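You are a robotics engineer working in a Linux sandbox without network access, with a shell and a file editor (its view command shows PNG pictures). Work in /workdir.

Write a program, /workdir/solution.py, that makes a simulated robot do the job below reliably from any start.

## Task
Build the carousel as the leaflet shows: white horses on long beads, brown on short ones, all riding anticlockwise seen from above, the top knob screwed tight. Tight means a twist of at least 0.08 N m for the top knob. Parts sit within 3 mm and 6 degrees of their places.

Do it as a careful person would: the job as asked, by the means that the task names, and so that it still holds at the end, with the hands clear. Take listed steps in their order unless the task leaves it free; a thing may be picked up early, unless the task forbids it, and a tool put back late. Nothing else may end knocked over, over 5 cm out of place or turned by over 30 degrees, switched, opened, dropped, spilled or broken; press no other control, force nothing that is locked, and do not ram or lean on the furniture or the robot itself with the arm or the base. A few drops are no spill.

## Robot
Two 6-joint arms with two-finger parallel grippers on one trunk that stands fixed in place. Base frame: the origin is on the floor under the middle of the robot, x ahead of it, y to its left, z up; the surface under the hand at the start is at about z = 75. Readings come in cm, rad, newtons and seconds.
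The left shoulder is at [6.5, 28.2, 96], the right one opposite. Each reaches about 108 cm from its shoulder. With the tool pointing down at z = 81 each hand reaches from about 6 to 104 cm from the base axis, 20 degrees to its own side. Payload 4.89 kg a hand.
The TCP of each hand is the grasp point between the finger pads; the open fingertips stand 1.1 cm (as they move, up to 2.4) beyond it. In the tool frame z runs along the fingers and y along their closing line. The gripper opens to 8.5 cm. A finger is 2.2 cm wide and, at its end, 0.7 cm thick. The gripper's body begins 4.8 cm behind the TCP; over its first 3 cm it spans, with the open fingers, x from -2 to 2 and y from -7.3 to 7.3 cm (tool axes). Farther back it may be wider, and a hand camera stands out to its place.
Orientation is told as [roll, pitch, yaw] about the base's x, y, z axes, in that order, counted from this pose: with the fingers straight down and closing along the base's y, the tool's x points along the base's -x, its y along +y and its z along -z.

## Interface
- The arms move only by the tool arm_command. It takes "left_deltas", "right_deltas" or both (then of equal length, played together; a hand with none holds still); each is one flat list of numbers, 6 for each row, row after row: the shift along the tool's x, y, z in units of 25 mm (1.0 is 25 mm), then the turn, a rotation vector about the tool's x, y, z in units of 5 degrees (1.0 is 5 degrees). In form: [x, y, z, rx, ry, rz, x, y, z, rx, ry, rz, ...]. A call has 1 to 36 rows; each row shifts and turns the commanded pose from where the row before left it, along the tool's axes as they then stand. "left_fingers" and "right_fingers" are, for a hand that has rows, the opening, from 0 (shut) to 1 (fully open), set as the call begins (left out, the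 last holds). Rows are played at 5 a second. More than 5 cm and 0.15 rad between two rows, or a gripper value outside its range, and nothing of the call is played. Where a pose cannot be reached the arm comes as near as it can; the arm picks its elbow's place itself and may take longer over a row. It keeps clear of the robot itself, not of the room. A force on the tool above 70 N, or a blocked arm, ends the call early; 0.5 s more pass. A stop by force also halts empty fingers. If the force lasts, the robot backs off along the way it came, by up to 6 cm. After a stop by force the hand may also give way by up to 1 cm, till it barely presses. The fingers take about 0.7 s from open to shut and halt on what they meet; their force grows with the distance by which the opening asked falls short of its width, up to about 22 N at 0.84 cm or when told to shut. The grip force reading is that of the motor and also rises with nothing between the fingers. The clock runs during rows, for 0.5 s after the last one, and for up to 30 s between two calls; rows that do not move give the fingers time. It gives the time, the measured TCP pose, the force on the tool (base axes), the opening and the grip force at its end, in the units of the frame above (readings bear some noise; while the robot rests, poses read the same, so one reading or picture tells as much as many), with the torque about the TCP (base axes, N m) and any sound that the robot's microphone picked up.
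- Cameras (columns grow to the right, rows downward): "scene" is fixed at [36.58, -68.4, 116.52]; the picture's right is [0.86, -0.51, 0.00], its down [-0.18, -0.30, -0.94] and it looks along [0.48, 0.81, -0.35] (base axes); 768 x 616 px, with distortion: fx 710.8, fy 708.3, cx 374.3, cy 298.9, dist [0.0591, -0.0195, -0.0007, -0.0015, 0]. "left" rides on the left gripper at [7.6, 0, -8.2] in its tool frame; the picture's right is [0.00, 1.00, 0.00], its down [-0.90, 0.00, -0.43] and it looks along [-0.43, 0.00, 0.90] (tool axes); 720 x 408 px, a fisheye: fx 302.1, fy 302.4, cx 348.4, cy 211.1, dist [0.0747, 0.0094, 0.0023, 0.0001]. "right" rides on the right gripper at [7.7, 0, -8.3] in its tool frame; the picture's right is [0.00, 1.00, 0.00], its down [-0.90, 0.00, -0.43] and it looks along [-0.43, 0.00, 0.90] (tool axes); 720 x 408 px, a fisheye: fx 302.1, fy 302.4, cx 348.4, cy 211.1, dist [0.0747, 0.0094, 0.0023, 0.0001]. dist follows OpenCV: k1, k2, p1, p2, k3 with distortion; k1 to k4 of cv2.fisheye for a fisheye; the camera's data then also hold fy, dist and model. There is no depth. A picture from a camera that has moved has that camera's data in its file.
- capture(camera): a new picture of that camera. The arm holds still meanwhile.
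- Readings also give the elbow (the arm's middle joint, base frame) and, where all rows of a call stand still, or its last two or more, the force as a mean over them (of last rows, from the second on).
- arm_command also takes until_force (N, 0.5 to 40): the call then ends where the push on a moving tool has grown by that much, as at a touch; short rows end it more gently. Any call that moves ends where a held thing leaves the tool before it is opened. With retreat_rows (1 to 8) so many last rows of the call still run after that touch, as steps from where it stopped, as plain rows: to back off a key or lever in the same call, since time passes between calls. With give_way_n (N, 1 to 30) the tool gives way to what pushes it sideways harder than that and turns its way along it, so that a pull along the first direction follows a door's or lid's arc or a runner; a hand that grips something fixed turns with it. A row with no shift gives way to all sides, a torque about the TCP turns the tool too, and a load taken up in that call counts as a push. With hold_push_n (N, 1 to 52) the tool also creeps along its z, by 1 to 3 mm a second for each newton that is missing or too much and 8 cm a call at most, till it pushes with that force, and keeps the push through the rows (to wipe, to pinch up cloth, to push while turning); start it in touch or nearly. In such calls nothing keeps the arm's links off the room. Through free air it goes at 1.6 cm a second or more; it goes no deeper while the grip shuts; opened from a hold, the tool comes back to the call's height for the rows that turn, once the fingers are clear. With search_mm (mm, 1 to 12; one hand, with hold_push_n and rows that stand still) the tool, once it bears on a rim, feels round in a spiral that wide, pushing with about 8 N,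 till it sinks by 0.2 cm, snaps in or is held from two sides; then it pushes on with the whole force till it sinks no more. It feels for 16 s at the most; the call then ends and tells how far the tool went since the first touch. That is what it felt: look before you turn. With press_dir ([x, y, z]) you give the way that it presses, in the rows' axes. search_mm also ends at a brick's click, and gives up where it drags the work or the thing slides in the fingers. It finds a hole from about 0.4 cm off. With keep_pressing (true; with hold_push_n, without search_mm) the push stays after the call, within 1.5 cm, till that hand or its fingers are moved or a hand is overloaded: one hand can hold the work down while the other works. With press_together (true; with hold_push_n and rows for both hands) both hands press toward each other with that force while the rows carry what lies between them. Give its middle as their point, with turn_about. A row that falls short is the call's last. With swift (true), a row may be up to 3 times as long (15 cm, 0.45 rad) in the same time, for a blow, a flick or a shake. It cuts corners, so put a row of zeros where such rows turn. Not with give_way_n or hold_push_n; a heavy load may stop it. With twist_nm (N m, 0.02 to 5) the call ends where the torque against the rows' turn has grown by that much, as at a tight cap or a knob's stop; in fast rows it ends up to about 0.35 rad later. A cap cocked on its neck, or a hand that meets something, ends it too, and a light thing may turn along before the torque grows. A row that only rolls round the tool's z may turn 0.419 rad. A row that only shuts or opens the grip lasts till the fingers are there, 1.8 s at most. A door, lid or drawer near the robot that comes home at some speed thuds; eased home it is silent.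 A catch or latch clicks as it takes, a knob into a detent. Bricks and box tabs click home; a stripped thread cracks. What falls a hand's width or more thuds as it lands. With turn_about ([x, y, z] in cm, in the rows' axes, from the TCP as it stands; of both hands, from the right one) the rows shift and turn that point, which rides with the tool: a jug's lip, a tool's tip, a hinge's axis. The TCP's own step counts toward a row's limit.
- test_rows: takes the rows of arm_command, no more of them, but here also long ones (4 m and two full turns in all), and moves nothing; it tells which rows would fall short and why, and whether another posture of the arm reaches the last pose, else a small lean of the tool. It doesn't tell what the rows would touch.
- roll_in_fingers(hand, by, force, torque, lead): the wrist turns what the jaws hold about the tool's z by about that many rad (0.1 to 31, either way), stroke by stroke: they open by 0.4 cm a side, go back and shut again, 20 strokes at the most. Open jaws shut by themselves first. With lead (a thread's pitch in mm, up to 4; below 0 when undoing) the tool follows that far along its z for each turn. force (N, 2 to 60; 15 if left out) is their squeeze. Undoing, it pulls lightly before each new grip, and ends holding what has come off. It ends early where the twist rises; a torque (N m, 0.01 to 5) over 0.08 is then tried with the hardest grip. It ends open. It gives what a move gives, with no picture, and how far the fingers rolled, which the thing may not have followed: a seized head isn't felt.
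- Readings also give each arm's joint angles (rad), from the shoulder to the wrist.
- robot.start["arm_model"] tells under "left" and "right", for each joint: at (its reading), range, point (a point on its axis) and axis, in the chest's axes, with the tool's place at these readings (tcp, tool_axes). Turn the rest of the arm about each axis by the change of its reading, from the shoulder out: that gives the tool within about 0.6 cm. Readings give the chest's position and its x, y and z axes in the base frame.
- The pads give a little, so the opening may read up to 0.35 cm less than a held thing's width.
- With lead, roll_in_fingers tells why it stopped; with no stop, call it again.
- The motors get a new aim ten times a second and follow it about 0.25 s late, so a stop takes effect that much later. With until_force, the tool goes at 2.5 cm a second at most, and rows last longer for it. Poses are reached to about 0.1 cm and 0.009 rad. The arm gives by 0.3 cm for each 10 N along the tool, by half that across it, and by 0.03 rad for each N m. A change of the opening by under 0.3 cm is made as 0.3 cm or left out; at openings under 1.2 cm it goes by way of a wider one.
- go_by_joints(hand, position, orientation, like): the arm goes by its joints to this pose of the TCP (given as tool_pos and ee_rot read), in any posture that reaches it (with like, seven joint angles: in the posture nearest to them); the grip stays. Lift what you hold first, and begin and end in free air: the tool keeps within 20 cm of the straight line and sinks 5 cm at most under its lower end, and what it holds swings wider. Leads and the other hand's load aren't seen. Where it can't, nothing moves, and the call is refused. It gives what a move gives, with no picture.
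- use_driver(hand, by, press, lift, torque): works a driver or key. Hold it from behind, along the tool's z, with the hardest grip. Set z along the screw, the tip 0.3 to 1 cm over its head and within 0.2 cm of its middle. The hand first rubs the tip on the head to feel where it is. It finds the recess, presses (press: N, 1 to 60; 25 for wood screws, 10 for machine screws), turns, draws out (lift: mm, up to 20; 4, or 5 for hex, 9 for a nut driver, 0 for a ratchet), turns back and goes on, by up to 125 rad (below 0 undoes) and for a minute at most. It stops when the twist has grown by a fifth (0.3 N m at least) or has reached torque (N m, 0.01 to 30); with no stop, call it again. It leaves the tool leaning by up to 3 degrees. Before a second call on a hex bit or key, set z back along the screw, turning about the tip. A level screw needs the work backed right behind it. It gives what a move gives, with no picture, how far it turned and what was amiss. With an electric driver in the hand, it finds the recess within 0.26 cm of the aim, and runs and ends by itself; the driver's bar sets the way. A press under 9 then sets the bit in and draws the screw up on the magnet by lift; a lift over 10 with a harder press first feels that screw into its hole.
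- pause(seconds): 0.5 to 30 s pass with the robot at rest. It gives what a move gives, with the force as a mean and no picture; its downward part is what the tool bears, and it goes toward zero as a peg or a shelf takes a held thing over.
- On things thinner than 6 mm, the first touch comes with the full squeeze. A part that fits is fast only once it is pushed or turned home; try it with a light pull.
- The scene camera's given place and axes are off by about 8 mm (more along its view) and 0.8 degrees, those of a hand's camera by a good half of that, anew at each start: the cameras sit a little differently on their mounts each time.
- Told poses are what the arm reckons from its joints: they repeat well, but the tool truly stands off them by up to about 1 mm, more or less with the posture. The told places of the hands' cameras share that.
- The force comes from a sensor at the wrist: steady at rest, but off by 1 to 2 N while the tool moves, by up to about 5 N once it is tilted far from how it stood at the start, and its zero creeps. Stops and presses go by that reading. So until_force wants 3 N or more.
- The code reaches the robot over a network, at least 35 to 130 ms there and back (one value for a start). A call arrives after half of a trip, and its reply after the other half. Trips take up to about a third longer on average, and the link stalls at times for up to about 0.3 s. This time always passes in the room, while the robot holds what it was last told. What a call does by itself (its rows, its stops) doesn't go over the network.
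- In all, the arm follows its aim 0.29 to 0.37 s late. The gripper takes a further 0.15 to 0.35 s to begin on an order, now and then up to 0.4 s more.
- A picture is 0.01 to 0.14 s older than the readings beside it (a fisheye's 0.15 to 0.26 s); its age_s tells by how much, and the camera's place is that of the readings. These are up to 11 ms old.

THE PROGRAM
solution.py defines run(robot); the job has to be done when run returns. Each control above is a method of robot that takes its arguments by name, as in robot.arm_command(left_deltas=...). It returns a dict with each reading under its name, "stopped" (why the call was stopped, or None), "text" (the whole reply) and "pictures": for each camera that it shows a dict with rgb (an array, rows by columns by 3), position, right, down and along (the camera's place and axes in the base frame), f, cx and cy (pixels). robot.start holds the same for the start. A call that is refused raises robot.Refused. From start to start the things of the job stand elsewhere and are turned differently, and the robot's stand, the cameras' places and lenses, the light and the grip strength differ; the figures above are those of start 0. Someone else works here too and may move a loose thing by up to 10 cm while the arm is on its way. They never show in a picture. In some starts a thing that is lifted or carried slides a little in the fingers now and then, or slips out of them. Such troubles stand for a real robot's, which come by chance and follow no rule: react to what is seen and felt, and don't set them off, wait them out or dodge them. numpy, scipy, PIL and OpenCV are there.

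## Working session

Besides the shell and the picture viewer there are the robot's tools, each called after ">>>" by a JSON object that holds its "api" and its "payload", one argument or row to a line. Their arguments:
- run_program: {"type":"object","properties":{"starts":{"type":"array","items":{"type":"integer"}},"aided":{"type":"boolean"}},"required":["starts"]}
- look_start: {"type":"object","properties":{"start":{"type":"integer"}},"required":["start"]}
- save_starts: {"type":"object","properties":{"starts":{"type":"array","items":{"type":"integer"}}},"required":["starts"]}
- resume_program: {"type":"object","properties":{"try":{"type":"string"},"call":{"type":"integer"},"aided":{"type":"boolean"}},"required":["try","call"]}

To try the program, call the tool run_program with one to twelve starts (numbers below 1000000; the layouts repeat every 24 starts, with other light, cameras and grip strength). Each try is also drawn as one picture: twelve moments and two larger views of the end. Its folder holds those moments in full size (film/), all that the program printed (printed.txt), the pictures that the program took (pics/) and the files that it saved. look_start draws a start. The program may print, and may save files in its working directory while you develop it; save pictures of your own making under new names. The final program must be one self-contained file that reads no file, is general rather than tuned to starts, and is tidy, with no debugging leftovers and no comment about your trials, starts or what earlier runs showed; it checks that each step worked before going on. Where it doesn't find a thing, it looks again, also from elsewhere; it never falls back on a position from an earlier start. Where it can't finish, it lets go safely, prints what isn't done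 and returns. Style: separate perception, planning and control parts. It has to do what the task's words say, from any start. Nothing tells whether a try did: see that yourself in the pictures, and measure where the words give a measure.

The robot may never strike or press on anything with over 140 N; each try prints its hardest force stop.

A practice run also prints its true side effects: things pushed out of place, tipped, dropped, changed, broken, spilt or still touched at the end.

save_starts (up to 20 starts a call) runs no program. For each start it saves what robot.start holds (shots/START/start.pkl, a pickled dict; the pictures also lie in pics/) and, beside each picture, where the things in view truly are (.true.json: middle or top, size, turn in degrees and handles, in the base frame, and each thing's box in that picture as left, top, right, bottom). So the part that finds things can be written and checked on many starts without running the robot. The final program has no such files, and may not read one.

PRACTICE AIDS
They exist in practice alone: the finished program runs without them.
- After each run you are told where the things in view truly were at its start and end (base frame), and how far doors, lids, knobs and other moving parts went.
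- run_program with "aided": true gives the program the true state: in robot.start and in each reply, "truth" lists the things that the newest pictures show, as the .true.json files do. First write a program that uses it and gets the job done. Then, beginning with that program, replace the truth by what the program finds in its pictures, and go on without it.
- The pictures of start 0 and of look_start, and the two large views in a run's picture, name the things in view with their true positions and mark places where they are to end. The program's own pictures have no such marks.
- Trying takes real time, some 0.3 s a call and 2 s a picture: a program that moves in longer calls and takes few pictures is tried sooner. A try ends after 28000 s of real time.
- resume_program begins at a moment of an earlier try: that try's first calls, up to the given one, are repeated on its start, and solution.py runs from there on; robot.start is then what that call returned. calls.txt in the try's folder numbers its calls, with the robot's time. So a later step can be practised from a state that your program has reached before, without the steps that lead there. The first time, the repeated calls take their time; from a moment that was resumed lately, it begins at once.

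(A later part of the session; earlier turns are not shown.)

```bash
cd /workdir && cat src/10_geometry.py src/20_kit.py
```

```text
# =============================================================================
# GEOMETRY: frames, the kinematics of the arms and the shape of the gripper
# =============================================================================

RANDOM = np.random.default_rng(0)
UP = np.array([0.0, 0.0, 1.0])
SIDES = {"left": 1, "right": -1}
TOOL_DOWN = np.diag([-1.0, 1.0, -1.0])

SHOULDER = np.array([6.0, 42.0, 96.0])
UPPER_ARM, FOREARM, WRIST_SIDE, WRIST_LINK, TOOL_LENGTH = 42.5, 39.2, 13.4, 10.0, 24.2
JOINT_LOW = np.array([-2.9, -1.6, 0.3, -1.1, 0.35, -3.02])
JOINT_HIGH = np.array([2.9, 1.9, 2.7, 4.7, 2.8, 3.02])
FULL_OPENING, PAD_HALF = 8.5, 1.1


def unit(v):
    return v / (np.linalg.norm(v, axis=-1, keepdims=True) + 1e-12)


def wrap(angle, period=2 * np.pi):
    return (angle + period / 2) % period - period / 2


def frame(position=(0.0, 0.0, 0.0), rotation=np.eye(3)):
    """Homogeneous transforms; leading axes of the arguments broadcast."""
    position, rotation = np.asarray(position, float), np.asarray(rotation, float)
    out = np.zeros(np.broadcast_shapes(position.shape[:-1], rotation.shape[:-2]) + (4, 4))
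    out[..., :3, :3], out[..., :3, 3], out[..., 3, 3] = rotation, position, 1.0
    return out


def origin(pose):
    return pose[..., :3, 3]


def axis(pose, index):
    return pose[..., :3, index]


def inverse(pose):
    back = np.swapaxes(pose[..., :3, :3], -1, -2)
    return frame(-(back @ pose[..., :3, 3:])[..., 0], back)


def apply(pose, points):
    """Points (n, 3) seen from the outer frame of one pose or of many."""
    return np.asarray(points, float) @ np.swapaxes(pose[..., :3, :3], -1, -2) + pose[..., None, :3, 3]


def shifted(pose, offset):
    return frame(origin(pose) + offset, pose[..., :3, :3])


def rotation_of(vector):
    vector = np.array(vector, float)
    return Rotation.from_rotvec(vector.reshape(-1, 3)).as_matrix().reshape(vector.shape + (3,))


def rotation_vector(rotation):
    return Rotation.from_matrix(rotation.reshape(-1, 3, 3)).as_rotvec().reshape(rotation.shape[:-1])


def about(direction, angle):
    return rotation_of(np.multiply.outer(angle, np.asarray(direction, float)))


def turned(pose, centre, rotation):
    """The pose after a rotation, given in base axes, about a point."""
    return frame(centre - rotation @ centre, rotation) @ pose


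def swing_between(a, b):
    """The least rotation that takes direction a to direction b."""
    normal = np.cross(a, b)
    return rotation_of(unit(normal) * np.arctan2(np.linalg.norm(normal), a @ b))


def bearing(vector):
    return np.arctan2(vector[..., 1], vector[..., 0])


def angle_between(a, b):
    return np.arccos(np.clip((unit(a) * unit(b)).sum(-1), -1.0, 1.0))


def tool_rotation(azimuth, tilt):
    """Fingers closing level, camera toward the azimuth; a positive tilt points the fingers that way."""
    return about(UP, azimuth) @ about((0, -1, 0), tilt) @ about(UP, np.pi) @ TOOL_DOWN


def arm_plane(side, first_joint):
    heading = -SIDES[side] * first_joint
    cos, sin, zero = np.cos(heading), np.sin(heading), np.zeros_like(heading)
    return np.stack([cos, sin, zero], -1), np.stack([-sin, cos, zero], -1) * SIDES[side]


def joints_for(side, tool):
    """Joint angles (elbow up) for tool poses, and how far they stay inside their ranges."""
    sign = SIDES[side]
    along = axis(tool, 2)
    wrist = origin(tool) - TOOL_LENGTH * along - SHOULDER * (1, sign, 1)
    offset = np.arcsin(np.minimum(1.0, WRIST_SIDE / np.linalg.norm(wrist[..., :2], axis=-1)))
    q1 = -sign * bearing(wrist) - offset
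    ahead, outward = arm_plane(side, q1)
    pitch = np.arctan2(-(along * ahead).sum(-1), -along[..., 2])
    reach = (wrist * ahead).sum(-1) - WRIST_LINK * np.cos(pitch)
    height = wrist[..., 2] + WRIST_LINK * np.sin(pitch)
    bend = (reach ** 2 + height ** 2 - UPPER_ARM ** 2 - FOREARM ** 2) / (2 * UPPER_ARM * FOREARM)
    q3 = np.arccos(np.clip(bend, -1.0, 1.0))
    q2 = np.arctan2(reach, height) - np.arctan2(FOREARM * np.sin(q3), UPPER_ARM + FOREARM * np.cos(q3))
    q5 = np.pi / 2 + np.arcsin(np.clip((along * outward).sum(-1), -1.0, 1.0))
    unrolled = np.sin(pitch)[..., None] * UP - np.cos(pitch)[..., None] * ahead
    q6 = -sign * np.arctan2((axis(tool, 0) * np.cross(along, unrolled)).sum(-1), (axis(tool, 0) * unrolled).sum(-1))
    joints = np.stack([q1, q2, q3, q2 + q3 - pitch, q5, q6], -1)
    return joints, np.minimum(joints - JOINT_LOW, JOINT_HIGH - joints).min(-1)


def arm_chain(side, joints):
    """Tool poses for joint angles, and the links as (start, end, radius)."""
    q1, q2, q3, q4, q5, q6 = (joints[..., i:i + 1] for i in range(6))
    ahead, outward = arm_plane(side, q1[..., 0])
    shoulder = SHOULDER * (1, SIDES[side], 1) + 0 * ahead
    elbow = shoulder + UPPER_ARM * (np.sin(q2) * ahead + np.cos(q2) * UP)
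    forearm_end = elbow + FOREARM * (np.sin(q2 + q3) * ahead + np.cos(q2 + q3) * UP)
    pitch = q2 + q3 - q4
    link = np.cos(pitch) * ahead - np.sin(pitch) * UP
    along = -(np.sin(pitch) * ahead + np.cos(pitch) * UP) * np.sin(q5) - outward * np.cos(q5)
    across = -link * np.cos(q6) + SIDES[side] * np.cross(along, link) * np.sin(q6)
    knee = forearm_end - WRIST_SIDE * outward
    wrist = knee + WRIST_LINK * link
    tool = frame(wrist + TOOL_LENGTH * along, np.stack([across, np.cross(along, across), along], -1))
    links = [(elbow - 13.8 * outward, elbow, 5.5), (elbow, forearm_end, 4.0),
             (forearm_end + 2 * outward, knee, 4.0), (knee - link, wrist + link, 4.0)]
    return tool, links


def spin_between(start, goal):
    return rotation_vector(goal[:3, :3] @ start[:3, :3].T)


def between(start, goal, share):
    """The pose, or the poses, a share of the straight way from start to goal."""
    shift, spin = (np.multiply.outer(share, whole) for whole in (origin(goal) - origin(start), spin_between(start, goal)))
    return frame(origin(start) + shift, rotation_of(spin) @ start[:3, :3])


def straight(start, goal, step=4.0, turn=0.12):
    """Evenly spaced poses on the straight way from start (left out) to goal."""
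    needed = max(np.linalg.norm(origin(goal) - origin(start)) / step, np.linalg.norm(spin_between(start, goal)) / turn)
    return between(start, goal, np.linspace(0, 1, 1 + max(1, int(np.ceil(needed))))[1:])


def circling(start, centre, angle, turn=0.06):
    """Poses that carry start round the vertical through centre."""
    count = max(1, int(np.ceil(abs(angle) / turn)))
    return turned(start, centre, about(UP, angle * np.arange(1, count + 1) / count))


def swinging(side, start, goal, step=4.0, turn=0.135):
    """Poses from start (left out) to goal with all joints moving evenly."""
    first, last = joints_for(side, start)[0], joints_for(side, goal)[0]
    fine = arm_chain(side, np.linspace(first, last, 41))[0]
    shifts = np.linalg.norm(np.diff(origin(fine), axis=0), axis=1)
    spins = np.linalg.norm(rotation_vector((inverse(fine[:-1]) @ fine[1:])[:, :3, :3]), axis=1)
    count = max(1, int(np.ceil(40 * max(shifts.max() / step, spins.max() / turn))))
    return arm_chain(side, np.linspace(first, last, count + 1)[1:])[0]


def fingertip(opening):
    """How far the fingertips stand beyond the TCP."""
    return np.sqrt(5.71 ** 2 - (opening / 2 - 0.49) ** 2) - 3.2


def balls_along(start, end, radius, margin, half_width=0.0):
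    """Balls (x, y, z, radius + margin) that fill a bar of the tool, which may be wide along x."""
    start, end = np.array(start, float), np.array(end, float)
    line = np.linspace(start, end, 2 + int(np.linalg.norm(end - start) / (0.45 + 0.6 * radius)))
    spread = max(0.0, half_width - radius)
    across = np.linspace(-spread, spread, 1 + int(np.ceil(2 * spread / (0.5 + 0.6 * radius))))
    return [(x + dx, y, z, radius + margin) for x, y, z in line for dx in across]


@functools.lru_cache(maxsize=64)
def gripper_balls(opening, leeway=0.0):
    half, tip = opening / 2, fingertip(opening)
    pin = (0, np.interp(opening, (2, 5), (5.9, 6.3)), np.interp(opening, (2, 5, 8.5), (-6.4, -7.2, -8.4)))
    finger = [(x, half + y, tip, 0.1) for x in (-PAD_HALF, PAD_HALF) for y in (0, 0.7)]
    finger += balls_along((0, half + 0.35, tip - 0.35), (0, half + 0.35, tip - 3.4), 0.35, 0.1, PAD_HALF)
    finger += balls_along((0, half + 0.7, tip - 1.2), (0, half + 0.7, tip - 3.6), 0.6, 0.15)
    finger += balls_along((0, half + 0.9, tip - 4.45), (0, half + 2.3, tip - 4.45), 0.75, 0.2, 1.35)
    finger += balls_along((0, 1.27, -7.7), (0, half + 0.8, tip - 4.6), 0.6, 0.2, 1.95)
    finger += balls_along((0, half + 2.5, tip - 4.8), pin, 0.7, 0.25, 1.5)
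    finger += balls_along(pin, (0, 3.5, -9.5), 1.3, 0.3)
    body = balls_along((0, -1.6, -5.6), (0, 1.6, -5.6), 0.8, 0.2, 1.6)
    body += balls_along((0, -2.4, -8.2), (0, 2.4, -8.2), 2.0, 0.3)
    body += balls_along((0, 0, -11.5), (0, 0, -24), 3.95, 0.4)
    body += balls_along((-4.3, 0, -9.3), (-4.3, 0, -10.8), 2.0, 0.3)
    body += balls_along((3.7, 0, -12), (7, 0, -10.5), 0.7, 0.2)
    body += balls_along((8.1, -0.7, -9.7), (8.1, 0.7, -9.7), 1.5, 0.3)
    body += [(x, y, z, 0.35) for x, z in ((8.8, -8.15), (6.2, -9.2), (7.6, -11.3), (9.9, -10.2)) for y in (-1.4, 0, 1.4)]
    finger = np.array(finger)
    return np.vstack([finger, finger * (1, -1, 1, 1), body]) - (0, 0, 0, leeway)
# =============================================================================
# THE KIT: shapes of the parts and of the board that they come on
# =============================================================================

TABLE_TOP, BOARD_TOP = 75.0, 75.9
BOARD_LOW, BOARD_HIGH = np.array([-24.0, -40.0]), np.array([10.0, 40.0])
SPINDLE_TOP, SOCKET_FLOOR, SOCKET_TOP, POLE_PIVOT = 18.2, 0.8, 2.2, 0.7
SOCKETS = frame(rotation=about(UP, np.radians([0, 90, 180, 270]))) @ frame((5.2, 0, 0))


class Solid:
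    """An anticlockwise profile, swept round z as (r, z) or, given a thickness, drawn out along y as (x, z)."""
    CELL = 0.02

    def __init__(self, colour, profile, thickness=None, at=(0, 0, 0)):
        self.colour, self.thickness, self.at = colour, thickness, np.array(at, float)
        self.profile = np.array(profile, float)
        self.corner, self.far_corner = self.profile.min(0) - self.CELL, self.profile.max(0) + self.CELL
        mask = np.zeros(((self.far_corner - self.corner) / self.CELL).astype(int)[::-1] + 2, np.uint8)
        cv2.fillPoly(mask, [np.round((self.profile - self.corner) / self.CELL).astype(np.int32)], 1)
        self.field = (ndimage.distance_transform_edt(1 - mask) - ndimage.distance_transform_edt(mask)).T * self.CELL
        (x0, z0), (x1, z1) = self.profile.min(0), self.profile.max(0)
        self.low = self.at + ((x0, -thickness / 2, z0) if thickness else (-x1, -x1, z0))
        self.high = self.at + ((x1, thickness / 2, z1) if thickness else (x1, x1, z1))

    def distance(self, points):
        x, y, z = np.moveaxis(points - self.at, -1, 0)
        flat = np.stack([x if self.thickness else np.hypot(x, y), z], -1)
        inner = np.clip(flat, self.corner, self.far_corner)
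        cell = ((inner - self.corner) / self.CELL + 0.5).astype(int)
        depth = self.field[cell[..., 0], cell[..., 1]]
        beside = np.abs(y) - self.thickness / 2 if self.thickness else np.full(x.shape, -np.inf)
        outside = ((flat - inner) ** 2).sum(-1) + np.maximum(depth, 0) ** 2 + np.maximum(beside, 0) ** 2
        return np.sqrt(outside) + np.minimum(np.maximum(depth, beside), 0)

    def edges(self, eye, spacing):
        """Points where an outline may lie as seen from eye, with tangents and outward normals: (n, 3, 3)."""
        found = []
        lifted = np.insert(self.profile, 1, 0.0, axis=1)
        runs = np.roll(lifted, -1, 0) - lifted
        normals = unit(np.cross((0, 1, 0), runs))
        sideways = np.array([0.0, 1.0, 0.0])
        for start, run, normal, before in zip(lifted, runs, normals, np.roll(normals, 1, 0)):
            count = int(np.ceil(np.linalg.norm(run) / spacing))
            line = start + run * (np.arange(count)[:, None] + 0.5) / count
            convex = before @ run < 0
            if self.thickness:
                found += [(p + side * self.thickness / 2, run, normal + side) for side in (sideways, -sideways) for p in line]
                ys = np.linspace(-0.35, 0.35, 1 + int(self.thickness / spacing)) * self.thickness
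                found += [(start + y * sideways, sideways, normal + before) for y in ys if convex]
                continue
            if convex and start[0] > 0:
                turns = about(UP, np.linspace(0, 2 * np.pi, int(np.clip(6.3 * start[0] / spacing, 14, 90)), endpoint=False))
                found += list(np.array([start, sideways, normal + before]) @ turns.transpose(0, 2, 1))
            view = eye - self.at
            grazing = (normal @ start - normal[2] * view[2]) / (normal[0] * np.hypot(*view[:2]) + 1e-9)
            if normal[0] > 0.1 and abs(run[2]) > 0.25 and abs(grazing) < 1:
                for turn in about(UP, bearing(view) + np.arccos(grazing) * np.array([1, -1])):
                    found += [np.array([p, run, normal]) @ turn.T for p in line]
        found = np.array(found)
        found[:, 0] += self.at
        return found


def tube(colour, bore, radius, bottom, top, chamfer=0.0, at=(0, 0, 0)):
    rim = [(radius, bottom), (radius, top)]
    if chamfer:
        rim = [(radius - chamfer, bottom), (radius, bottom + chamfer), (radius, top - chamfer), (radius - chamfer, top)]
    return Solid(colour, [(bore, bottom), *rim, (bore, top)], at=at)


def horse(colour):
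    rear = [(-2.22, 0), (-1.5, 0), (-1.15, 1.5), (-0.44, 1.5), (-0.44, 3.3), (-1.8, 3.45), (-2.22, 3.4)]
    front = [(0.44, 1.5), (1.15, 1.5), (1.4, 0), (2.1, 0), (2.2, 3.0), (2.4, 4.0), (3.2, 3.9), (3.2, 4.4),
             (2.3, 5.2), (2.0, 5.6), (1.67, 5.2), (1.35, 3.93), (0.8, 3.3), (0.44, 3.3)]
    flank = [(-0.6, 1.5), (0.6, 1.5), (0.6, 3.3), (-0.6, 3.3)]
    tail = [(-2.9, 1.25), (-2.43, 2.3), (-2.1, 3.4), (-2.62, 3.25), (-2.92, 2.1)]
    return ([Solid(colour, rear, 1.5), Solid(colour, front, 1.5)]
            + [Solid(colour, plate, 0.3, (0, y, 0)) for plate in (flank, tail) for y in (-0.6, 0.6)])


@dataclass
class Pinch:
    """A way to hold a part: the point between the pads and the part's width there."""
    centre: tuple
    width: float
    closing: tuple = None       # None: any line across a round part
    floor: float = 0.0          # the pads stay above this height on the part
    depth: float = 1.0          # from the fingertips to the centre
    cost: float = 0.0


@dataclass(eq=False)
class Kind:
    """A shape with z along its hole and the origin at its foot."""
    name: str
    solids: list
    pinches: list = field(default_factory=list)
    count: int = 1
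    period: float = 0.0         # the turn about z that leaves it looking the same; 0 if any does
    reversible: bool = False    # the same either way up

    def __post_init__(self):
        self.low, self.high = np.min([s.low for s in self.solids], 0), np.max([s.high for s in self.solids], 0)
        self.middle, self.height = (self.low + self.high) / 2, self.high[2]
        self.radius = np.linalg.norm(self.high - self.middle)
        self.colour, self.round = self.solids[0].colour, not self.solids[0].thickness

    def distance(self, points):
        return np.min([solid.distance(points) for solid in self.solids], 0)

    def skin(self):
        """Points strewn over the surface."""
        points = RANDOM.uniform(self.low - 0.05, self.high + 0.05, (60000, 3))
        return points[np.abs(self.distance(points)) < 0.04][:900]

    def resting(self, step):
        """Poses, a step of yaw apart, in which the part can rest on level ground with its middle over the origin."""
        stances = [(frame(-self.middle * (1, 1, 0)), self.period or step)]
        for roll in [] if self.high[0] > 4 else [np.pi / 2] if self.round else [np.pi / 2, -np.pi / 2]:
            lying = frame(self.high[1] * UP, about((1, 0, 0), roll)) @ frame(-self.middle)
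            stances.append((lying, np.pi if self.reversible else 2 * np.pi))
        return np.concatenate([frame(rotation=about(UP, np.arange(0, span - 1e-6, step))) @ pose for pose, span in stances])

    def turn_between(self, a, b):
        """How far two poses differ in rotation, leaving out turns that change nothing."""
        tilt = angle_between(axis(a, 2), axis(b, 2))
        spin = bearing(b[:3, :3].T @ swing_between(axis(a, 2), axis(b, 2)) @ axis(a, 0))
        return max(min(tilt, np.pi - tilt) if self.reversible else tilt, abs(wrap(spin, self.period)) if self.period else 0)


HORSE_PINCHES = [Pinch((-0.35, 0, 1.1), 5.1, closing=(1, 0, 0), depth=0.1), Pinch((0, 0, 2.4), 1.5, closing=(0, 1, 0))]
BASE = Kind("base", [tube("blue", 0, 6.0, 0, 1.85), tube("wood", 0, 0.5, 2.0, 17.1), tube("steel", 0, 0.3, 17.0, SPINDLE_TOP, 0.1)])
DECK = Kind("deck", [tube("yellow", 0.56, 7.5, 0, SOCKET_FLOOR), tube("yellow", 0.56, 1.6, 0.5, 3.4)]
            + [tube("wood", 0.44, 0.9, SOCKET_FLOOR, SOCKET_TOP, at=at) for at in origin(SOCKETS)],
            [Pinch((0, 0, 2.4), 3.2, floor=0.9)], period=np.pi / 2)
COLUMN = Kind("column", [tube("teal", 0.58, 1.35, 0, 8.4)], [Pinch((0, 0, 4.2), 2.7), Pinch((0, 0, 6.8), 2.7)],
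              reversible=True)
POLE = Kind("pole", [tube("gold", 0, 0.4, 0, 10.6, 0.08)], count=4, reversible=True,
            pinches=[Pinch((0, 0, 5.0), 0.8), Pinch((0, 0, 7.0), 0.8, cost=0.3), Pinch((0, 0, 9.2), 0.8, cost=0.8)])
LONG_BEAD = Kind("long bead", [tube("red", 0.48, 0.885, 0, 3.0, 0.11)], [Pinch((0, 0, 1.8), 1.8)], count=2, reversible=True)
SHORT_BEAD = Kind("short bead", [tube("purple", 0.48, 0.885, 0, 1.4, 0.11)], [Pinch((0, 0, 0.9), 1.8)], count=2, reversible=True)
WHITE_HORSE = Kind("white horse", horse("white"), HORSE_PINCHES, count=2, period=2 * np.pi)
BROWN_HORSE = Kind("brown horse", horse("brown"), HORSE_PINCHES, count=2, period=2 * np.pi)
CANOPY = Kind("canopy", [Solid("striped", [(1.4, 0), (7.7, 0), (7.7, 1.33), (1.4, 2.85)]),
                         tube("wood", 0.56, 1.4, 1.2, 4.35)], [Pinch((0, 0, 3.7), 2.8, floor=2.8)])
KNOB = Kind("knob", [Solid("gold", [(0, 0), (0.9, 0), (0.9, 1.0), (1.4, 1.5), (1.4, 2.5), (0.15, 3.8), (0, 3.8)])],
            [Pinch((0, 0, 2.0), 2.8)])
LOOSE_KINDS = [DECK, CANOPY, COLUMN, POLE, WHITE_HORSE, BROWN_HORSE, KNOB, LONG_BEAD, SHORT_BEAD]

OUTLINE = Kind("finished carousel", [tube("yellow", 0, 7.5, 2.2, 14.2), tube("wood", 0, 1.4, 0, SPINDLE_TOP)])
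HOLDER = Kind("pole holder", [tube("wood", 0.44, 1.0, 0, 1.8)])
STOP = Kind("stop", [tube("wood", 0, 0.6, 0, 1.3)])
PEG = Kind("peg", [tube("wood", 0, 0.4, 0, 0.9)])
RAILS = Kind("rails", [Solid("wood", [(x, 0), (x + 0.6, 0), (x + 0.6, 0.6), (x, 0.6)], 4.5) for x in (-1.4, 0.8)])
SHEET = Kind("sheet", [Solid("white", [(0, -0.55), (0.26, -0.7), (14.9, 25.15), (14.64, 25.3)], 42)])
LEAFLET = Kind("leaflet on its stand", [Solid("white", [(-0.1, -1), (16, -1), (16, 25.5), (14.6, 25.5), (-0.1, -0.5)], 43)])
FIXTURES = ([(HOLDER, -11, y) for y in (10, 15, 20, 25)] + [(PEG, -11, y) for y in (31, -10, -15, -20, -25)]
            + [(STOP, x, y) for x in (-4.8, 4.8) for y in (-4.8, 4.8)]
            + [(RAILS, x, y) for x in (-3.1, 5.0) for y in (-13, 13)] + [(LEAFLET, 15, 0)])


@dataclass
class Mating:
    """How a part goes on. Heights are above the base's foot."""
    seat: float             # of the part's foot when it is home
    entry: float            # where it meets the spindle, a socket or a pole
    mouth: float = 0.0      # the lower end of its hole, above its own foot
    lead: float = 0.7       # how far it goes in before it is surely guided
    tilts: tuple = (25, 62)  # of the tool, in degrees: the camera sees down the hole and the hand clears the shaft


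MATINGS = {
    DECK: Mating(2.2, SPINDLE_TOP, lead=1.8, tilts=(48, 62)),
    COLUMN: Mating(5.6, SPINDLE_TOP, lead=1.8, tilts=(28, 62)),
    POLE: Mating(3.0, 4.4, tilts=(14, 62)),
    LONG_BEAD: Mating(4.4, 13.6, tilts=(36, 62)),
    SHORT_BEAD: Mating(4.4, 13.6, tilts=(36, 62)),
    WHITE_HORSE: Mating(5.9, 13.6, mouth=1.5, tilts=(36, 62)),
    BROWN_HORSE: Mating(4.3, 13.6, mouth=1.5, tilts=(36, 62)),
    CANOPY: Mating(12.8, SPINDLE_TOP, mouth=1.2, lead=1.8),
    KNOB: Mating(17.9, SPINDLE_TOP, lead=0.45),
}
STACKS = [(POLE, LONG_BEAD, WHITE_HORSE), (POLE, SHORT_BEAD, BROWN_HORSE)] * 2
HORSE_LAG = 0.028       # the share of the deck's turn that a horse, loose on its pole, doesn't follow


@dataclass(eq=False)
class Thing:
    kind: Kind
    pose: np.ndarray
    loose: bool = True

    @property
    def middle(self):
        return apply(self.pose, [self.kind.middle])[0]

    @property
    def upright(self):
        return self.pose[2, 2] > 0.9

    def distance(self, points):
        return self.kind.distance(apply(inverse(self.pose), points))


class World:
    """What is known of the table: the board's place, every thing's pose and how far the carousel is built."""

    def __init__(self, base):
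        self.board, self.base = base, Thing(BASE, base, loose=False)
        self.things = [self.base] + [Thing(kind, base @ frame((x, y, 0)), loose=False) for kind, x, y in FIXTURES]
        self.carousel, self.stacks = [self.base], [[] for _ in SOCKETS]
        self.turn_to_come = 0.0

    @property
    def centre(self):
        return origin(self.base.pose)

    @property
    def deck(self):
        return self.of(DECK, loose=False)[0]

    def of(self, kind, loose=True):
        return [t for t in self.things if t.kind is kind and t.loose == loose]

    def socket(self, index):
        """A socket's place at the height of the base's foot, with x pointing outward."""
        return shifted(self.deck.pose @ SOCKETS[index], UP * (BOARD_TOP - self.deck.pose[2, 3]))

    def seat(self, kind, socket=None):
        """The pose of a part that is home; at a socket it will face anticlockwise once the deck has made its turn."""
        foot = self.base.pose if socket is None else self.socket(socket)
        return foot @ frame(MATINGS[kind].seat * UP, about(UP, np.pi / 2 + HORSE_LAG * self.turn_to_come))

    def mount(self, thing, socket):
        thing.loose = False
        self.carousel.append(thing)
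        if socket is not None:
            self.stacks[socket].append(thing)

    def unmount(self, thing, socket):
        thing.loose = True
        self.carousel.remove(thing)
        if socket is not None:
            self.stacks[socket].remove(thing)

    def move_carousel(self, shift=(0, 0, 0), turn=0.0):
        motion = shifted(turned(np.eye(4), self.centre, about(UP, turn)), np.multiply(shift, (1, 1, 0)))
        for thing in self.carousel:
            thing.pose = motion @ thing.pose @ frame(rotation=about(UP, 0.0 if thing.kind.round else -HORSE_LAG * turn))
        self.turn_to_come -= turn

    @contextlib.contextmanager
    def turned_by(self, turn):
        """For a while, the world as it would be after a turn of the deck."""
        self.move_carousel(turn=turn)
        yield
        self.move_carousel(turn=-turn)

    def off_board(self, points):
        """Signed level distance of points from the board's outline."""
        local = apply(inverse(self.board), points)[..., :2]
        return np.maximum(BOARD_LOW - local, local - BOARD_HIGH).max(-1)

    def ground(self, points):
        """The height of what a loose part would rest on at these points."""
        radius, top = (7.5, MATINGS[DECK].seat + SOCKET_FLOOR) if self.of(DECK, loose=False) else (6.0, 1.85)
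        on_carousel = np.linalg.norm((points - self.centre)[..., :2], axis=-1) < radius
        return np.where(self.off_board(points) < 0, BOARD_TOP + top * on_carousel, TABLE_TOP)

    def settled(self, thing):
        """The pose next to a thing's own in which it rests level on the ground."""
        poses = thing.kind.resting(np.pi / 2)
        rest, rotation = poses[np.argmax(poses[:, 2, :3] @ thing.pose[2, :3])], thing.pose[:3, :3]
        top = rest[2, :3] if thing.upright or not thing.kind.round else unit(thing.pose[2, :3] * (1, 1, 0))
        middle = thing.middle * (1, 1, 0) + UP * (self.ground(thing.middle[None])[0] + apply(rest, [thing.kind.middle])[0, 2])
        rotation = swing_between(rotation @ top, UP) @ rotation
        return frame(middle - rotation @ thing.kind.middle, rotation)
```

```bash
cd /workdir && cat src/30_camera.py src/35_fit.py
```

```text
# =============================================================================
# PERCEPTION: pictures, the camera's mount and colours
# =============================================================================

LENS_RADIUS = 365
GLARE = 226                 # from this pixel value on, white things lose their tint
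WORK_AREA = np.stack(np.meshgrid(np.arange(64, 97, 0.7), np.arange(-36, 37, 0.7), [BOARD_TOP]), -1).reshape(-1, 3)
COLOURS = {  # ranges of hue (degrees), saturation and brightness
    "blue": ((112, 134), (0.5, 9), (-9, 9)),
    "teal": ((148, 166), (0.65, 9), (-9, 9)),
    "purple": ((30, 56), (0.3, 9), (-9, 9)),
    "red": ((-39, -25), (0.7, 9), (-9, 9)),
    "brown": ((-58, -46), (0.45, 1.0), (-9, -0.35)),
    "wood": ((-72, -58), (0.3, 0.75), (-0.65, 9)),
    "gold": ((-78, -63), (0.7, 9), (-9, 9)),
    "yellow": ((-87, -79), (1.0, 9), (-9, 9)),
    "white": ((-90, -50), (0.095, 0.2), (-0.3, 9)),
    "steel": ((-180, 180), (0.001, 0.3), (-9, 9)),
}


class View:
    """A picture of a hand's fisheye camera, with the pose of the hand that took it."""

    def __init__(self, picture, tool, opening, mount=np.eye(4)):
        self.rgb, self.tool, self.opening = np.asarray(picture["rgb"]), tool, opening
        self.focal, self.centre = np.array([picture["f"], picture["fy"]]), np.array([picture["cx"], picture["cy"]])
        self.lens = np.r_[1.0, picture["dist"][:4]]
        axes = Rotation.from_matrix(np.stack([picture["right"], picture["down"], picture["along"]], 1))
        self.told = frame(picture["position"], axes.as_matrix())
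        self.camera = self.told @ mount
        self.gripper = gripper_balls(opening)
        self.gripper = self.gripper[self.gripper[:, 0] < 2.5]
        self.shades = {}

    @property
    def eye(self):
        return origin(self.camera)

    def bent(self, angle):
        return angle * np.polynomial.polynomial.polyval(angle ** 2, self.lens)

    def project(self, points):
        local = (points - self.eye) @ self.camera[:3, :3]
        across = np.hypot(local[..., 0], local[..., 1]) + 1e-9
        scale = self.bent(np.arctan2(across, local[..., 2])) / across
        return self.centre + self.focal * local[..., :2] * scale[..., None]

    def local_rays(self, pixels):
        flat = (pixels - self.centre) / self.focal
        angles = np.linspace(0, 1.6, 2000)
        angle = np.interp(np.linalg.norm(flat, axis=-1), self.bent(angles), angles)[..., None]
        return np.concatenate([unit(flat) * np.sin(angle), np.cos(angle)], -1)

    def in_frame(self, pixels):
        inside = ((pixels > 1) & (pixels < np.array(self.rgb.shape[1::-1]) - 2)).all(-1)
        return inside & (np.linalg.norm(pixels - self.centre, axis=-1) < LENS_RADIUS)

    def behind_fingers(self, points):
        """Which of the points (n, 3) the hand hides."""
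        centres = apply(self.tool, self.gripper[:, :3]) - self.eye
        reach = np.linalg.norm(points - self.eye, axis=1)[:, None]
        along = np.minimum(unit(points - self.eye) @ centres.T, reach)
        gaps = (centres ** 2).sum(1) - 2 * along * (unit(points - self.eye) @ centres.T) + along ** 2
        return (gaps < self.gripper[:, 3] ** 2).any(1)

    def clear(self):
        """Mask of the pixels that show the room and not the hand or the lens's rim."""
        pixels = np.stack(np.meshgrid(np.arange(self.rgb.shape[1]), np.arange(self.rgb.shape[0])), -1)
        mask = self.in_frame(pixels).astype(np.uint8)
        centres = apply(self.tool, self.gripper[:, :3])
        sizes = 1.15 * self.focal[0] * self.gripper[:, 3] / np.linalg.norm(centres - self.eye, axis=1)
        for (u, v), size in zip(np.clip(self.project(centres), -2000, 2000), sizes):
            cv2.circle(mask, (int(u), int(v)), int(size + 1), 0, -1)
        return mask

    def lookup(self, points):
        """Flat indices of the pixels nearest to points, and which of them are in clear view."""
        pixels = np.clip(self.project(points) + 0.5, 0, np.array(self.rgb.shape[1::-1]) - 1).astype(np.int32)
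        index = pixels[..., 1] * self.rgb.shape[1] + pixels[..., 0]
        return index, self.clear.ravel()[index] > 0

    def tints(self):
        """Brightness, red-green and blue-yellow of each pixel, as log ratios to the board's colour."""
        logs = np.log(cv2.GaussianBlur(self.rgb.astype(np.float32), (0, 0), 0.8) + 12)
        tints = logs @ np.array([[1 / 3, 1, -0.5], [1 / 3, -1, -0.5], [1 / 3, 0, 1]], np.float32)
        index, seen = self.lookup(WORK_AREA)
        values = tints.reshape(-1, 3)[index[seen]] if seen.sum() > 50 else tints[self.clear > 0]
        trials = values[::len(values) // 200 + 1]
        near = (np.abs(trials[:, None] - values[None, ::4]) < (0.25, 0.05, 0.05)).all(2)
        greyness = np.exp(-np.maximum(0, -0.25 - trials[:, 2]) * 5 - np.maximum(0, -0.1 - trials[:, 1]) * 20)
        return tints - np.median(values[::4][near[np.argmax(near.sum(1) * greyness)]], axis=0)

    def shade(self, colour):
        """How well each pixel matches a colour, from 0 to 1."""
        if colour == "striped":
            return np.maximum(self.shade("red"), self.shade("white"))
        if colour not in self.shades:
            self.shades = dict(list(self.shades.items())[-2:])
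            brightness, a, b = np.moveaxis(self.tints, -1, 0)
            saturation = np.hypot(a, b) + 1e-3
            hues, saturations, brightnesses = COLOURS[colour]
            ramps = ((np.degrees(np.arctan2(b, a)), hues, 2.5 + 1.5 / saturation),
                     (np.log(saturation), np.log(saturations, dtype=np.float32), 0.45), (brightness, brightnesses, 0.25))
            self.shades[colour] = np.prod([np.clip(1 + np.minimum(value - low, high - value) / soft, 0, 1)
                                           for value, (low, high), soft in ramps], 0)
            if colour == "white":
                glare = np.clip((self.rgb.mean(2, dtype=np.float32) - GLARE) / 14, 0, 1)
                self.shades[colour] = np.maximum(self.shades[colour], glare)
        return self.shades[colour]

    def slopes(self):
        smooth = cv2.GaussianBlur(self.rgb.astype(np.float32), (0, 0), 0.6)
        return cv2.Scharr(smooth, -1, 1, 0, scale=1 / 32), cv2.Scharr(smooth, -1, 0, 1, scale=1 / 32)


def find_mount(views):
    """How a camera truly sits against its told pose, from features matched between its pictures."""
    features = []
    for view in views:
        grey = cv2.createCLAHE(2.0, (6, 4)).apply(cv2.cvtColor(view.rgb, cv2.COLOR_RGB2GRAY))
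        sift = cv2.SIFT_create(1500, contrastThreshold=0.02, enable_precise_upscale=True)
        points, marks = sift.detectAndCompute(grey, cv2.erode(view.clear, np.ones((25, 25), np.uint8)))
        features.append((view.local_rays(np.array([p.pt for p in points])), np.sqrt(marks / marks.sum(1, keepdims=True))))
    pairs, rays = [], []
    for i, j in itertools.combinations(range(len(views)), 2):
        likeness = features[i][1] @ features[j][1].T
        best, ranked = likeness.argmax(1), np.sort(likeness, 1)
        good = (likeness.argmax(0)[best] == np.arange(len(best))) & (1 - ranked[:, -1] < 0.7 * (1 - ranked[:, -2]))
        pairs += [(i, j)] * good.sum()
        rays += list(zip(features[i][0][good], features[j][0][best[good]]))
    pairs, rays, told = np.array(pairs), np.array(rays), np.array([view.told for view in views])

    def mount(x):
        return frame(x[:3], rotation_of(x[3:]))

    def misses(x):
        cameras = (told @ mount(x))[pairs]
        lines = np.einsum("nkij,nkj->nki", cameras[..., :3, :3], rays)
        normals = np.cross((origin(cameras[:, 1]) - origin(cameras[:, 0]))[:, None], lines)
        return views[0].focal[0] * (normals[:, 0] * lines[:, 1]).sum(1) / np.sqrt((normals ** 2).sum((1, 2)))

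    x, usual = np.zeros(6), np.repeat([1.0, 0.02], 3)
    for scale, cut in ((3, 15), (1, 4), (0.4, 2)):
        kept = np.abs(misses(x)) < cut
        x = least_squares(lambda x: np.r_[misses(x)[kept], 0.4 * x / usual], x, loss="cauchy", f_scale=scale, x_scale=usual).x
    return mount(x)
# =============================================================================
# PERCEPTION: fitting a part's shape to the edges in pictures
# =============================================================================

def pierced(solids, pose, eye, points, near, far, depth):
    """Which rays from eye through points go deeper than depth into a solid, between near and far beyond the points."""
    points, eye = apply(inverse(pose), points), apply(inverse(pose), [eye])
    rays = unit(points - eye) + 1e-9
    hit = np.zeros(len(points), bool)
    for solid in solids:
        ends = np.sort([(solid.low - points) / rays, (solid.high - points) / rays], axis=0)
        first, last = np.maximum(ends[0].max(1), near), np.minimum(ends[1].min(1), far)
        rows = np.nonzero((first < last) & ~hit)[0]
        if len(rows):
            steps = np.linspace(first[rows], last[rows], 3 + min(int((last - first)[rows].max() / 0.12), 60), axis=1)
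            hit[rows] = (solid.distance(points[rows, None] + steps[..., None] * rays[rows, None]) < -depth).any(1)
    return hit


def unhidden(view, thing, points, others):
    """Which points of a thing are in the picture, with neither the hand nor another thing before them."""
    seen = view.in_frame(view.project(points)) & ~view.behind_fingers(points)
    for other in others:
        lines = np.array([thing.middle, other.middle]) - view.eye
        cones = np.arcsin(np.minimum(1.0, (thing.kind.radius, other.kind.radius) / np.linalg.norm(lines, axis=1)))
        if other is not thing and seen.any() and (angle_between(*lines) < cones.sum() or cones.max() > 1.5):
            reach = np.linalg.norm(points[seen] - view.eye, axis=1)
            seen[seen] = ~pierced(other.kind.solids, other.pose, view.eye, points[seen], -reach, -0.3, -0.03)
    return seen


@dataclass
class Trace:
    """Places on a part's edges as one view shows them, each with the nearby edges of the picture."""
    pixels: np.ndarray
    normals: np.ndarray
    outer: np.ndarray       # on the outline against another colour
    levers: np.ndarray      # pixels along the normal for each unit of the pose's six freedoms
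    offsets: np.ndarray     # of the picture's edges along the normal
    weights: np.ndarray


def visible_edges(view, thing, others):
    """Points, tangents and outward directions of the edges in view; their colours, and which are outlines."""
    eye = apply(inverse(thing.pose), [view.eye])[0]
    spacing = 3.5 * np.linalg.norm(eye - thing.kind.middle) / view.focal[0]
    parts = [solid.edges(eye, spacing) for solid in thing.kind.solids]
    colours = np.repeat([solid.colour for solid in thing.kind.solids], [len(part) for part in parts])
    edges = np.concatenate(parts)
    points, tangents, outward = apply(thing.pose, edges[:, 0]), *(unit(edges[:, i]) @ thing.pose[:3, :3].T for i in (1, 2))
    across = np.cross(tangents, unit(points - view.eye))
    seen = (np.linalg.norm(across, axis=1) > 0.3) & unhidden(view, thing, points, others)
    across = unit(across) * np.sign((across * outward).sum(1))[:, None]
    seen[seen] = ~pierced(thing.kind.solids, thing.pose, view.eye, points[seen], -99, -0.1, 0.035)
    outer = seen.copy()
    for colour in set(colours):
        alike, rows = [s for s in thing.kind.solids if s.colour == colour], np.nonzero(seen & (colours == colour))[0]
        beside = edges[rows, 0] + 0.2 * unit(edges[rows, 2])
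        seen[rows] = np.min([solid.distance(beside) for solid in alike], 0) > 0.16
        close, far = (pierced(alike, thing.pose, view.eye, points[rows] + gap * across[rows], -99, 99, 0.0)
                      for gap in (0.035, 0.7 * spacing))
        outer[rows] = ~far
        seen[rows] &= far | ~close
    return points[seen], across[seen], colours[seen], outer[seen]


def trace(view, thing, others, pivot, spread, wide):
    points, across, colours, outer = visible_edges(view, thing, others)
    if len(points) < 4:
        return None
    pixels = view.project(points)
    rates = (view.project(points[:, None] + 0.01 * np.eye(3)) - pixels[:, None]) / 0.01
    tangents = unit(np.einsum("ni,nij->nj", np.cross(across, points - view.eye), rates))
    normals = tangents[:, ::-1] * (1, -1)
    normals *= np.sign(np.einsum("ni,nij,nj->n", across, rates, normals))[:, None]
    pull = np.einsum("nij,nj->ni", rates, normals)
    levers = np.c_[pull @ pivot[:3, :3], np.cross(points - origin(pivot), pull) @ pivot[:3, :3]] * spread

    reach = int(np.clip(2.7 * np.linalg.norm(levers, axis=1).max() * wide, 3, 50)) + 3
    steps = np.arange(-reach, reach + 0.1, 0.5)
    spots = (pixels[:, None] + steps[:, None] * normals[:, None]).astype(np.float32)
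    slopes = np.stack([cv2.remap(image, spots, None, cv2.INTER_CUBIC) for image in view.slopes], -1)
    steep, askew = (((slopes * way[:, None, None]).sum(-1) ** 2).sum(-1) for way in (normals, tangents))
    slope = np.sqrt(steep)
    shade = np.zeros_like(slope)
    for colour in set(colours):
        shade[colours == colour] = cv2.remap(view.shade(colour), spots[colours == colour], None, cv2.INTER_LINEAR)
    inside = np.maximum(np.roll(shade, 3, 1), np.roll(shade, 6, 1))
    outside = np.minimum(np.roll(shade, -4, 1), np.roll(shade, -7, 1))
    fitting = np.where(outer[:, None], (0.12 + 0.88 * inside) * (1 - 0.6 * outside), 0.05 + 0.45 * np.maximum(inside, outside))
    before, after = np.roll(slope, 1, 1), np.roll(slope, -1, 1)
    peak = (slope > before) & (slope >= after) & (np.abs(steps) <= reach - 3)
    weights = peak * fitting * steep / (steep + 25) * np.clip(1.2 - 2 * askew / (steep + 1), 0, 1)
    offsets = steps + 0.25 * (after - before) / np.maximum(2 * slope - before - after, 1e-6)
    best = np.argsort(-weights, 1)[:, :6]
    return Trace(pixels, normals, outer, levers, np.take_along_axis(offsets, best, 1), np.take_along_axis(weights, best, 1))


def best_shift(traces, start, wide):
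    """The change of pose, in units of its spread, that lays the traces best on the picture's edges."""
    levers, offsets, weights = (np.concatenate([getattr(t, name) for t in traces]) for name in ("levers", "offsets", "weights"))
    worth = min(1.0, 80 / len(levers))

    def matches(shifts, blur, rows=slice(None)):
        return weights[rows] * np.exp(-0.5 * ((offsets[rows] - ((shifts - start) @ levers[rows].T)[..., None]) / blur) ** 2)

    def scores(shifts, blur, rows=slice(None)):
        return matches(shifts, blur, rows).max(2).mean(1) * len(levers) * worth - 0.5 * (shifts ** 2).sum(1)

    blur, shifts = 1.3, start[None]
    if wide:
        blur = max(1.3, 0.3 * np.median(np.linalg.norm(levers, axis=1)))
        trials = 1.2 * RANDOM.normal(size=(900, 6)) * np.abs(levers).any(0)
        shifts = np.vstack([start, trials[np.argsort(-scores(trials, blur, slice(None, None, len(levers) // 200 + 1)))[:12]]])
    for blur in np.geomspace(blur, 0.7, 10):
        shares = matches(shifts, blur)
        shares *= worth / blur ** 2 / (0.35 + shares.sum(2, keepdims=True))
        stiffness = np.einsum("sn,ni,nj->sij", shares.sum(2), levers, levers, optimize=True) + np.eye(6)
        pull = (shares * (offsets + (levers @ start)[:, None])).sum(2) @ levers
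        shifts = np.linalg.solve(stiffness, pull[..., None])[..., 0]
    return shifts[np.argmax(scores(shifts, 0.9))]


@dataclass
class Fit:
    pose: np.ndarray
    support: float = 0.0    # share of the part's visible edges that the pictures bear out
    seen: float = 0.0       # how much of its edges is in view

    def __str__(self):  # DEV
        return f"[sup {self.support:.2f} n {self.seen:.0f}]"  # DEV


def fit(thing, views, others, pivot, spread):
    """The pose near the thing's own that suits the views; spread is its freedom along and about the pivot's axes."""
    trial, shift = Thing(thing.kind, thing.pose), np.zeros(6)
    others = [other for other in others if other is not thing]
    for wide in (True, False, False):
        traces = [t for t in (trace(view, trial, others, pivot, spread, wide) for view in views) if t]
        if not traces:
            return Fit(thing.pose)
        last, shift = shift, best_shift(traces, shift, wide)
        trial.pose = pivot @ frame((shift * spread)[:3], rotation_of((shift * spread)[3:])) @ inverse(pivot) @ thing.pose
        if not wide and max(np.abs(t.levers @ (shift - last)).max() for t in traces) < 0.7:
            break
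    outer = np.concatenate([t.outer for t in traces])
    misses = np.concatenate([t.offsets - (t.levers @ (shift - last))[:, None] for t in traces])
    strengths = np.minimum(1.0, np.concatenate([t.weights for t in traces]) / np.where(outer, 0.5, 0.25)[:, None])
    hits, counts = (strengths * np.exp(-(misses / 1.3) ** 4)).max(1), np.where(outer, 1.0, 0.5)
    return Fit(trial.pose, hits @ counts / (counts.sum() + 2), counts.sum())
```

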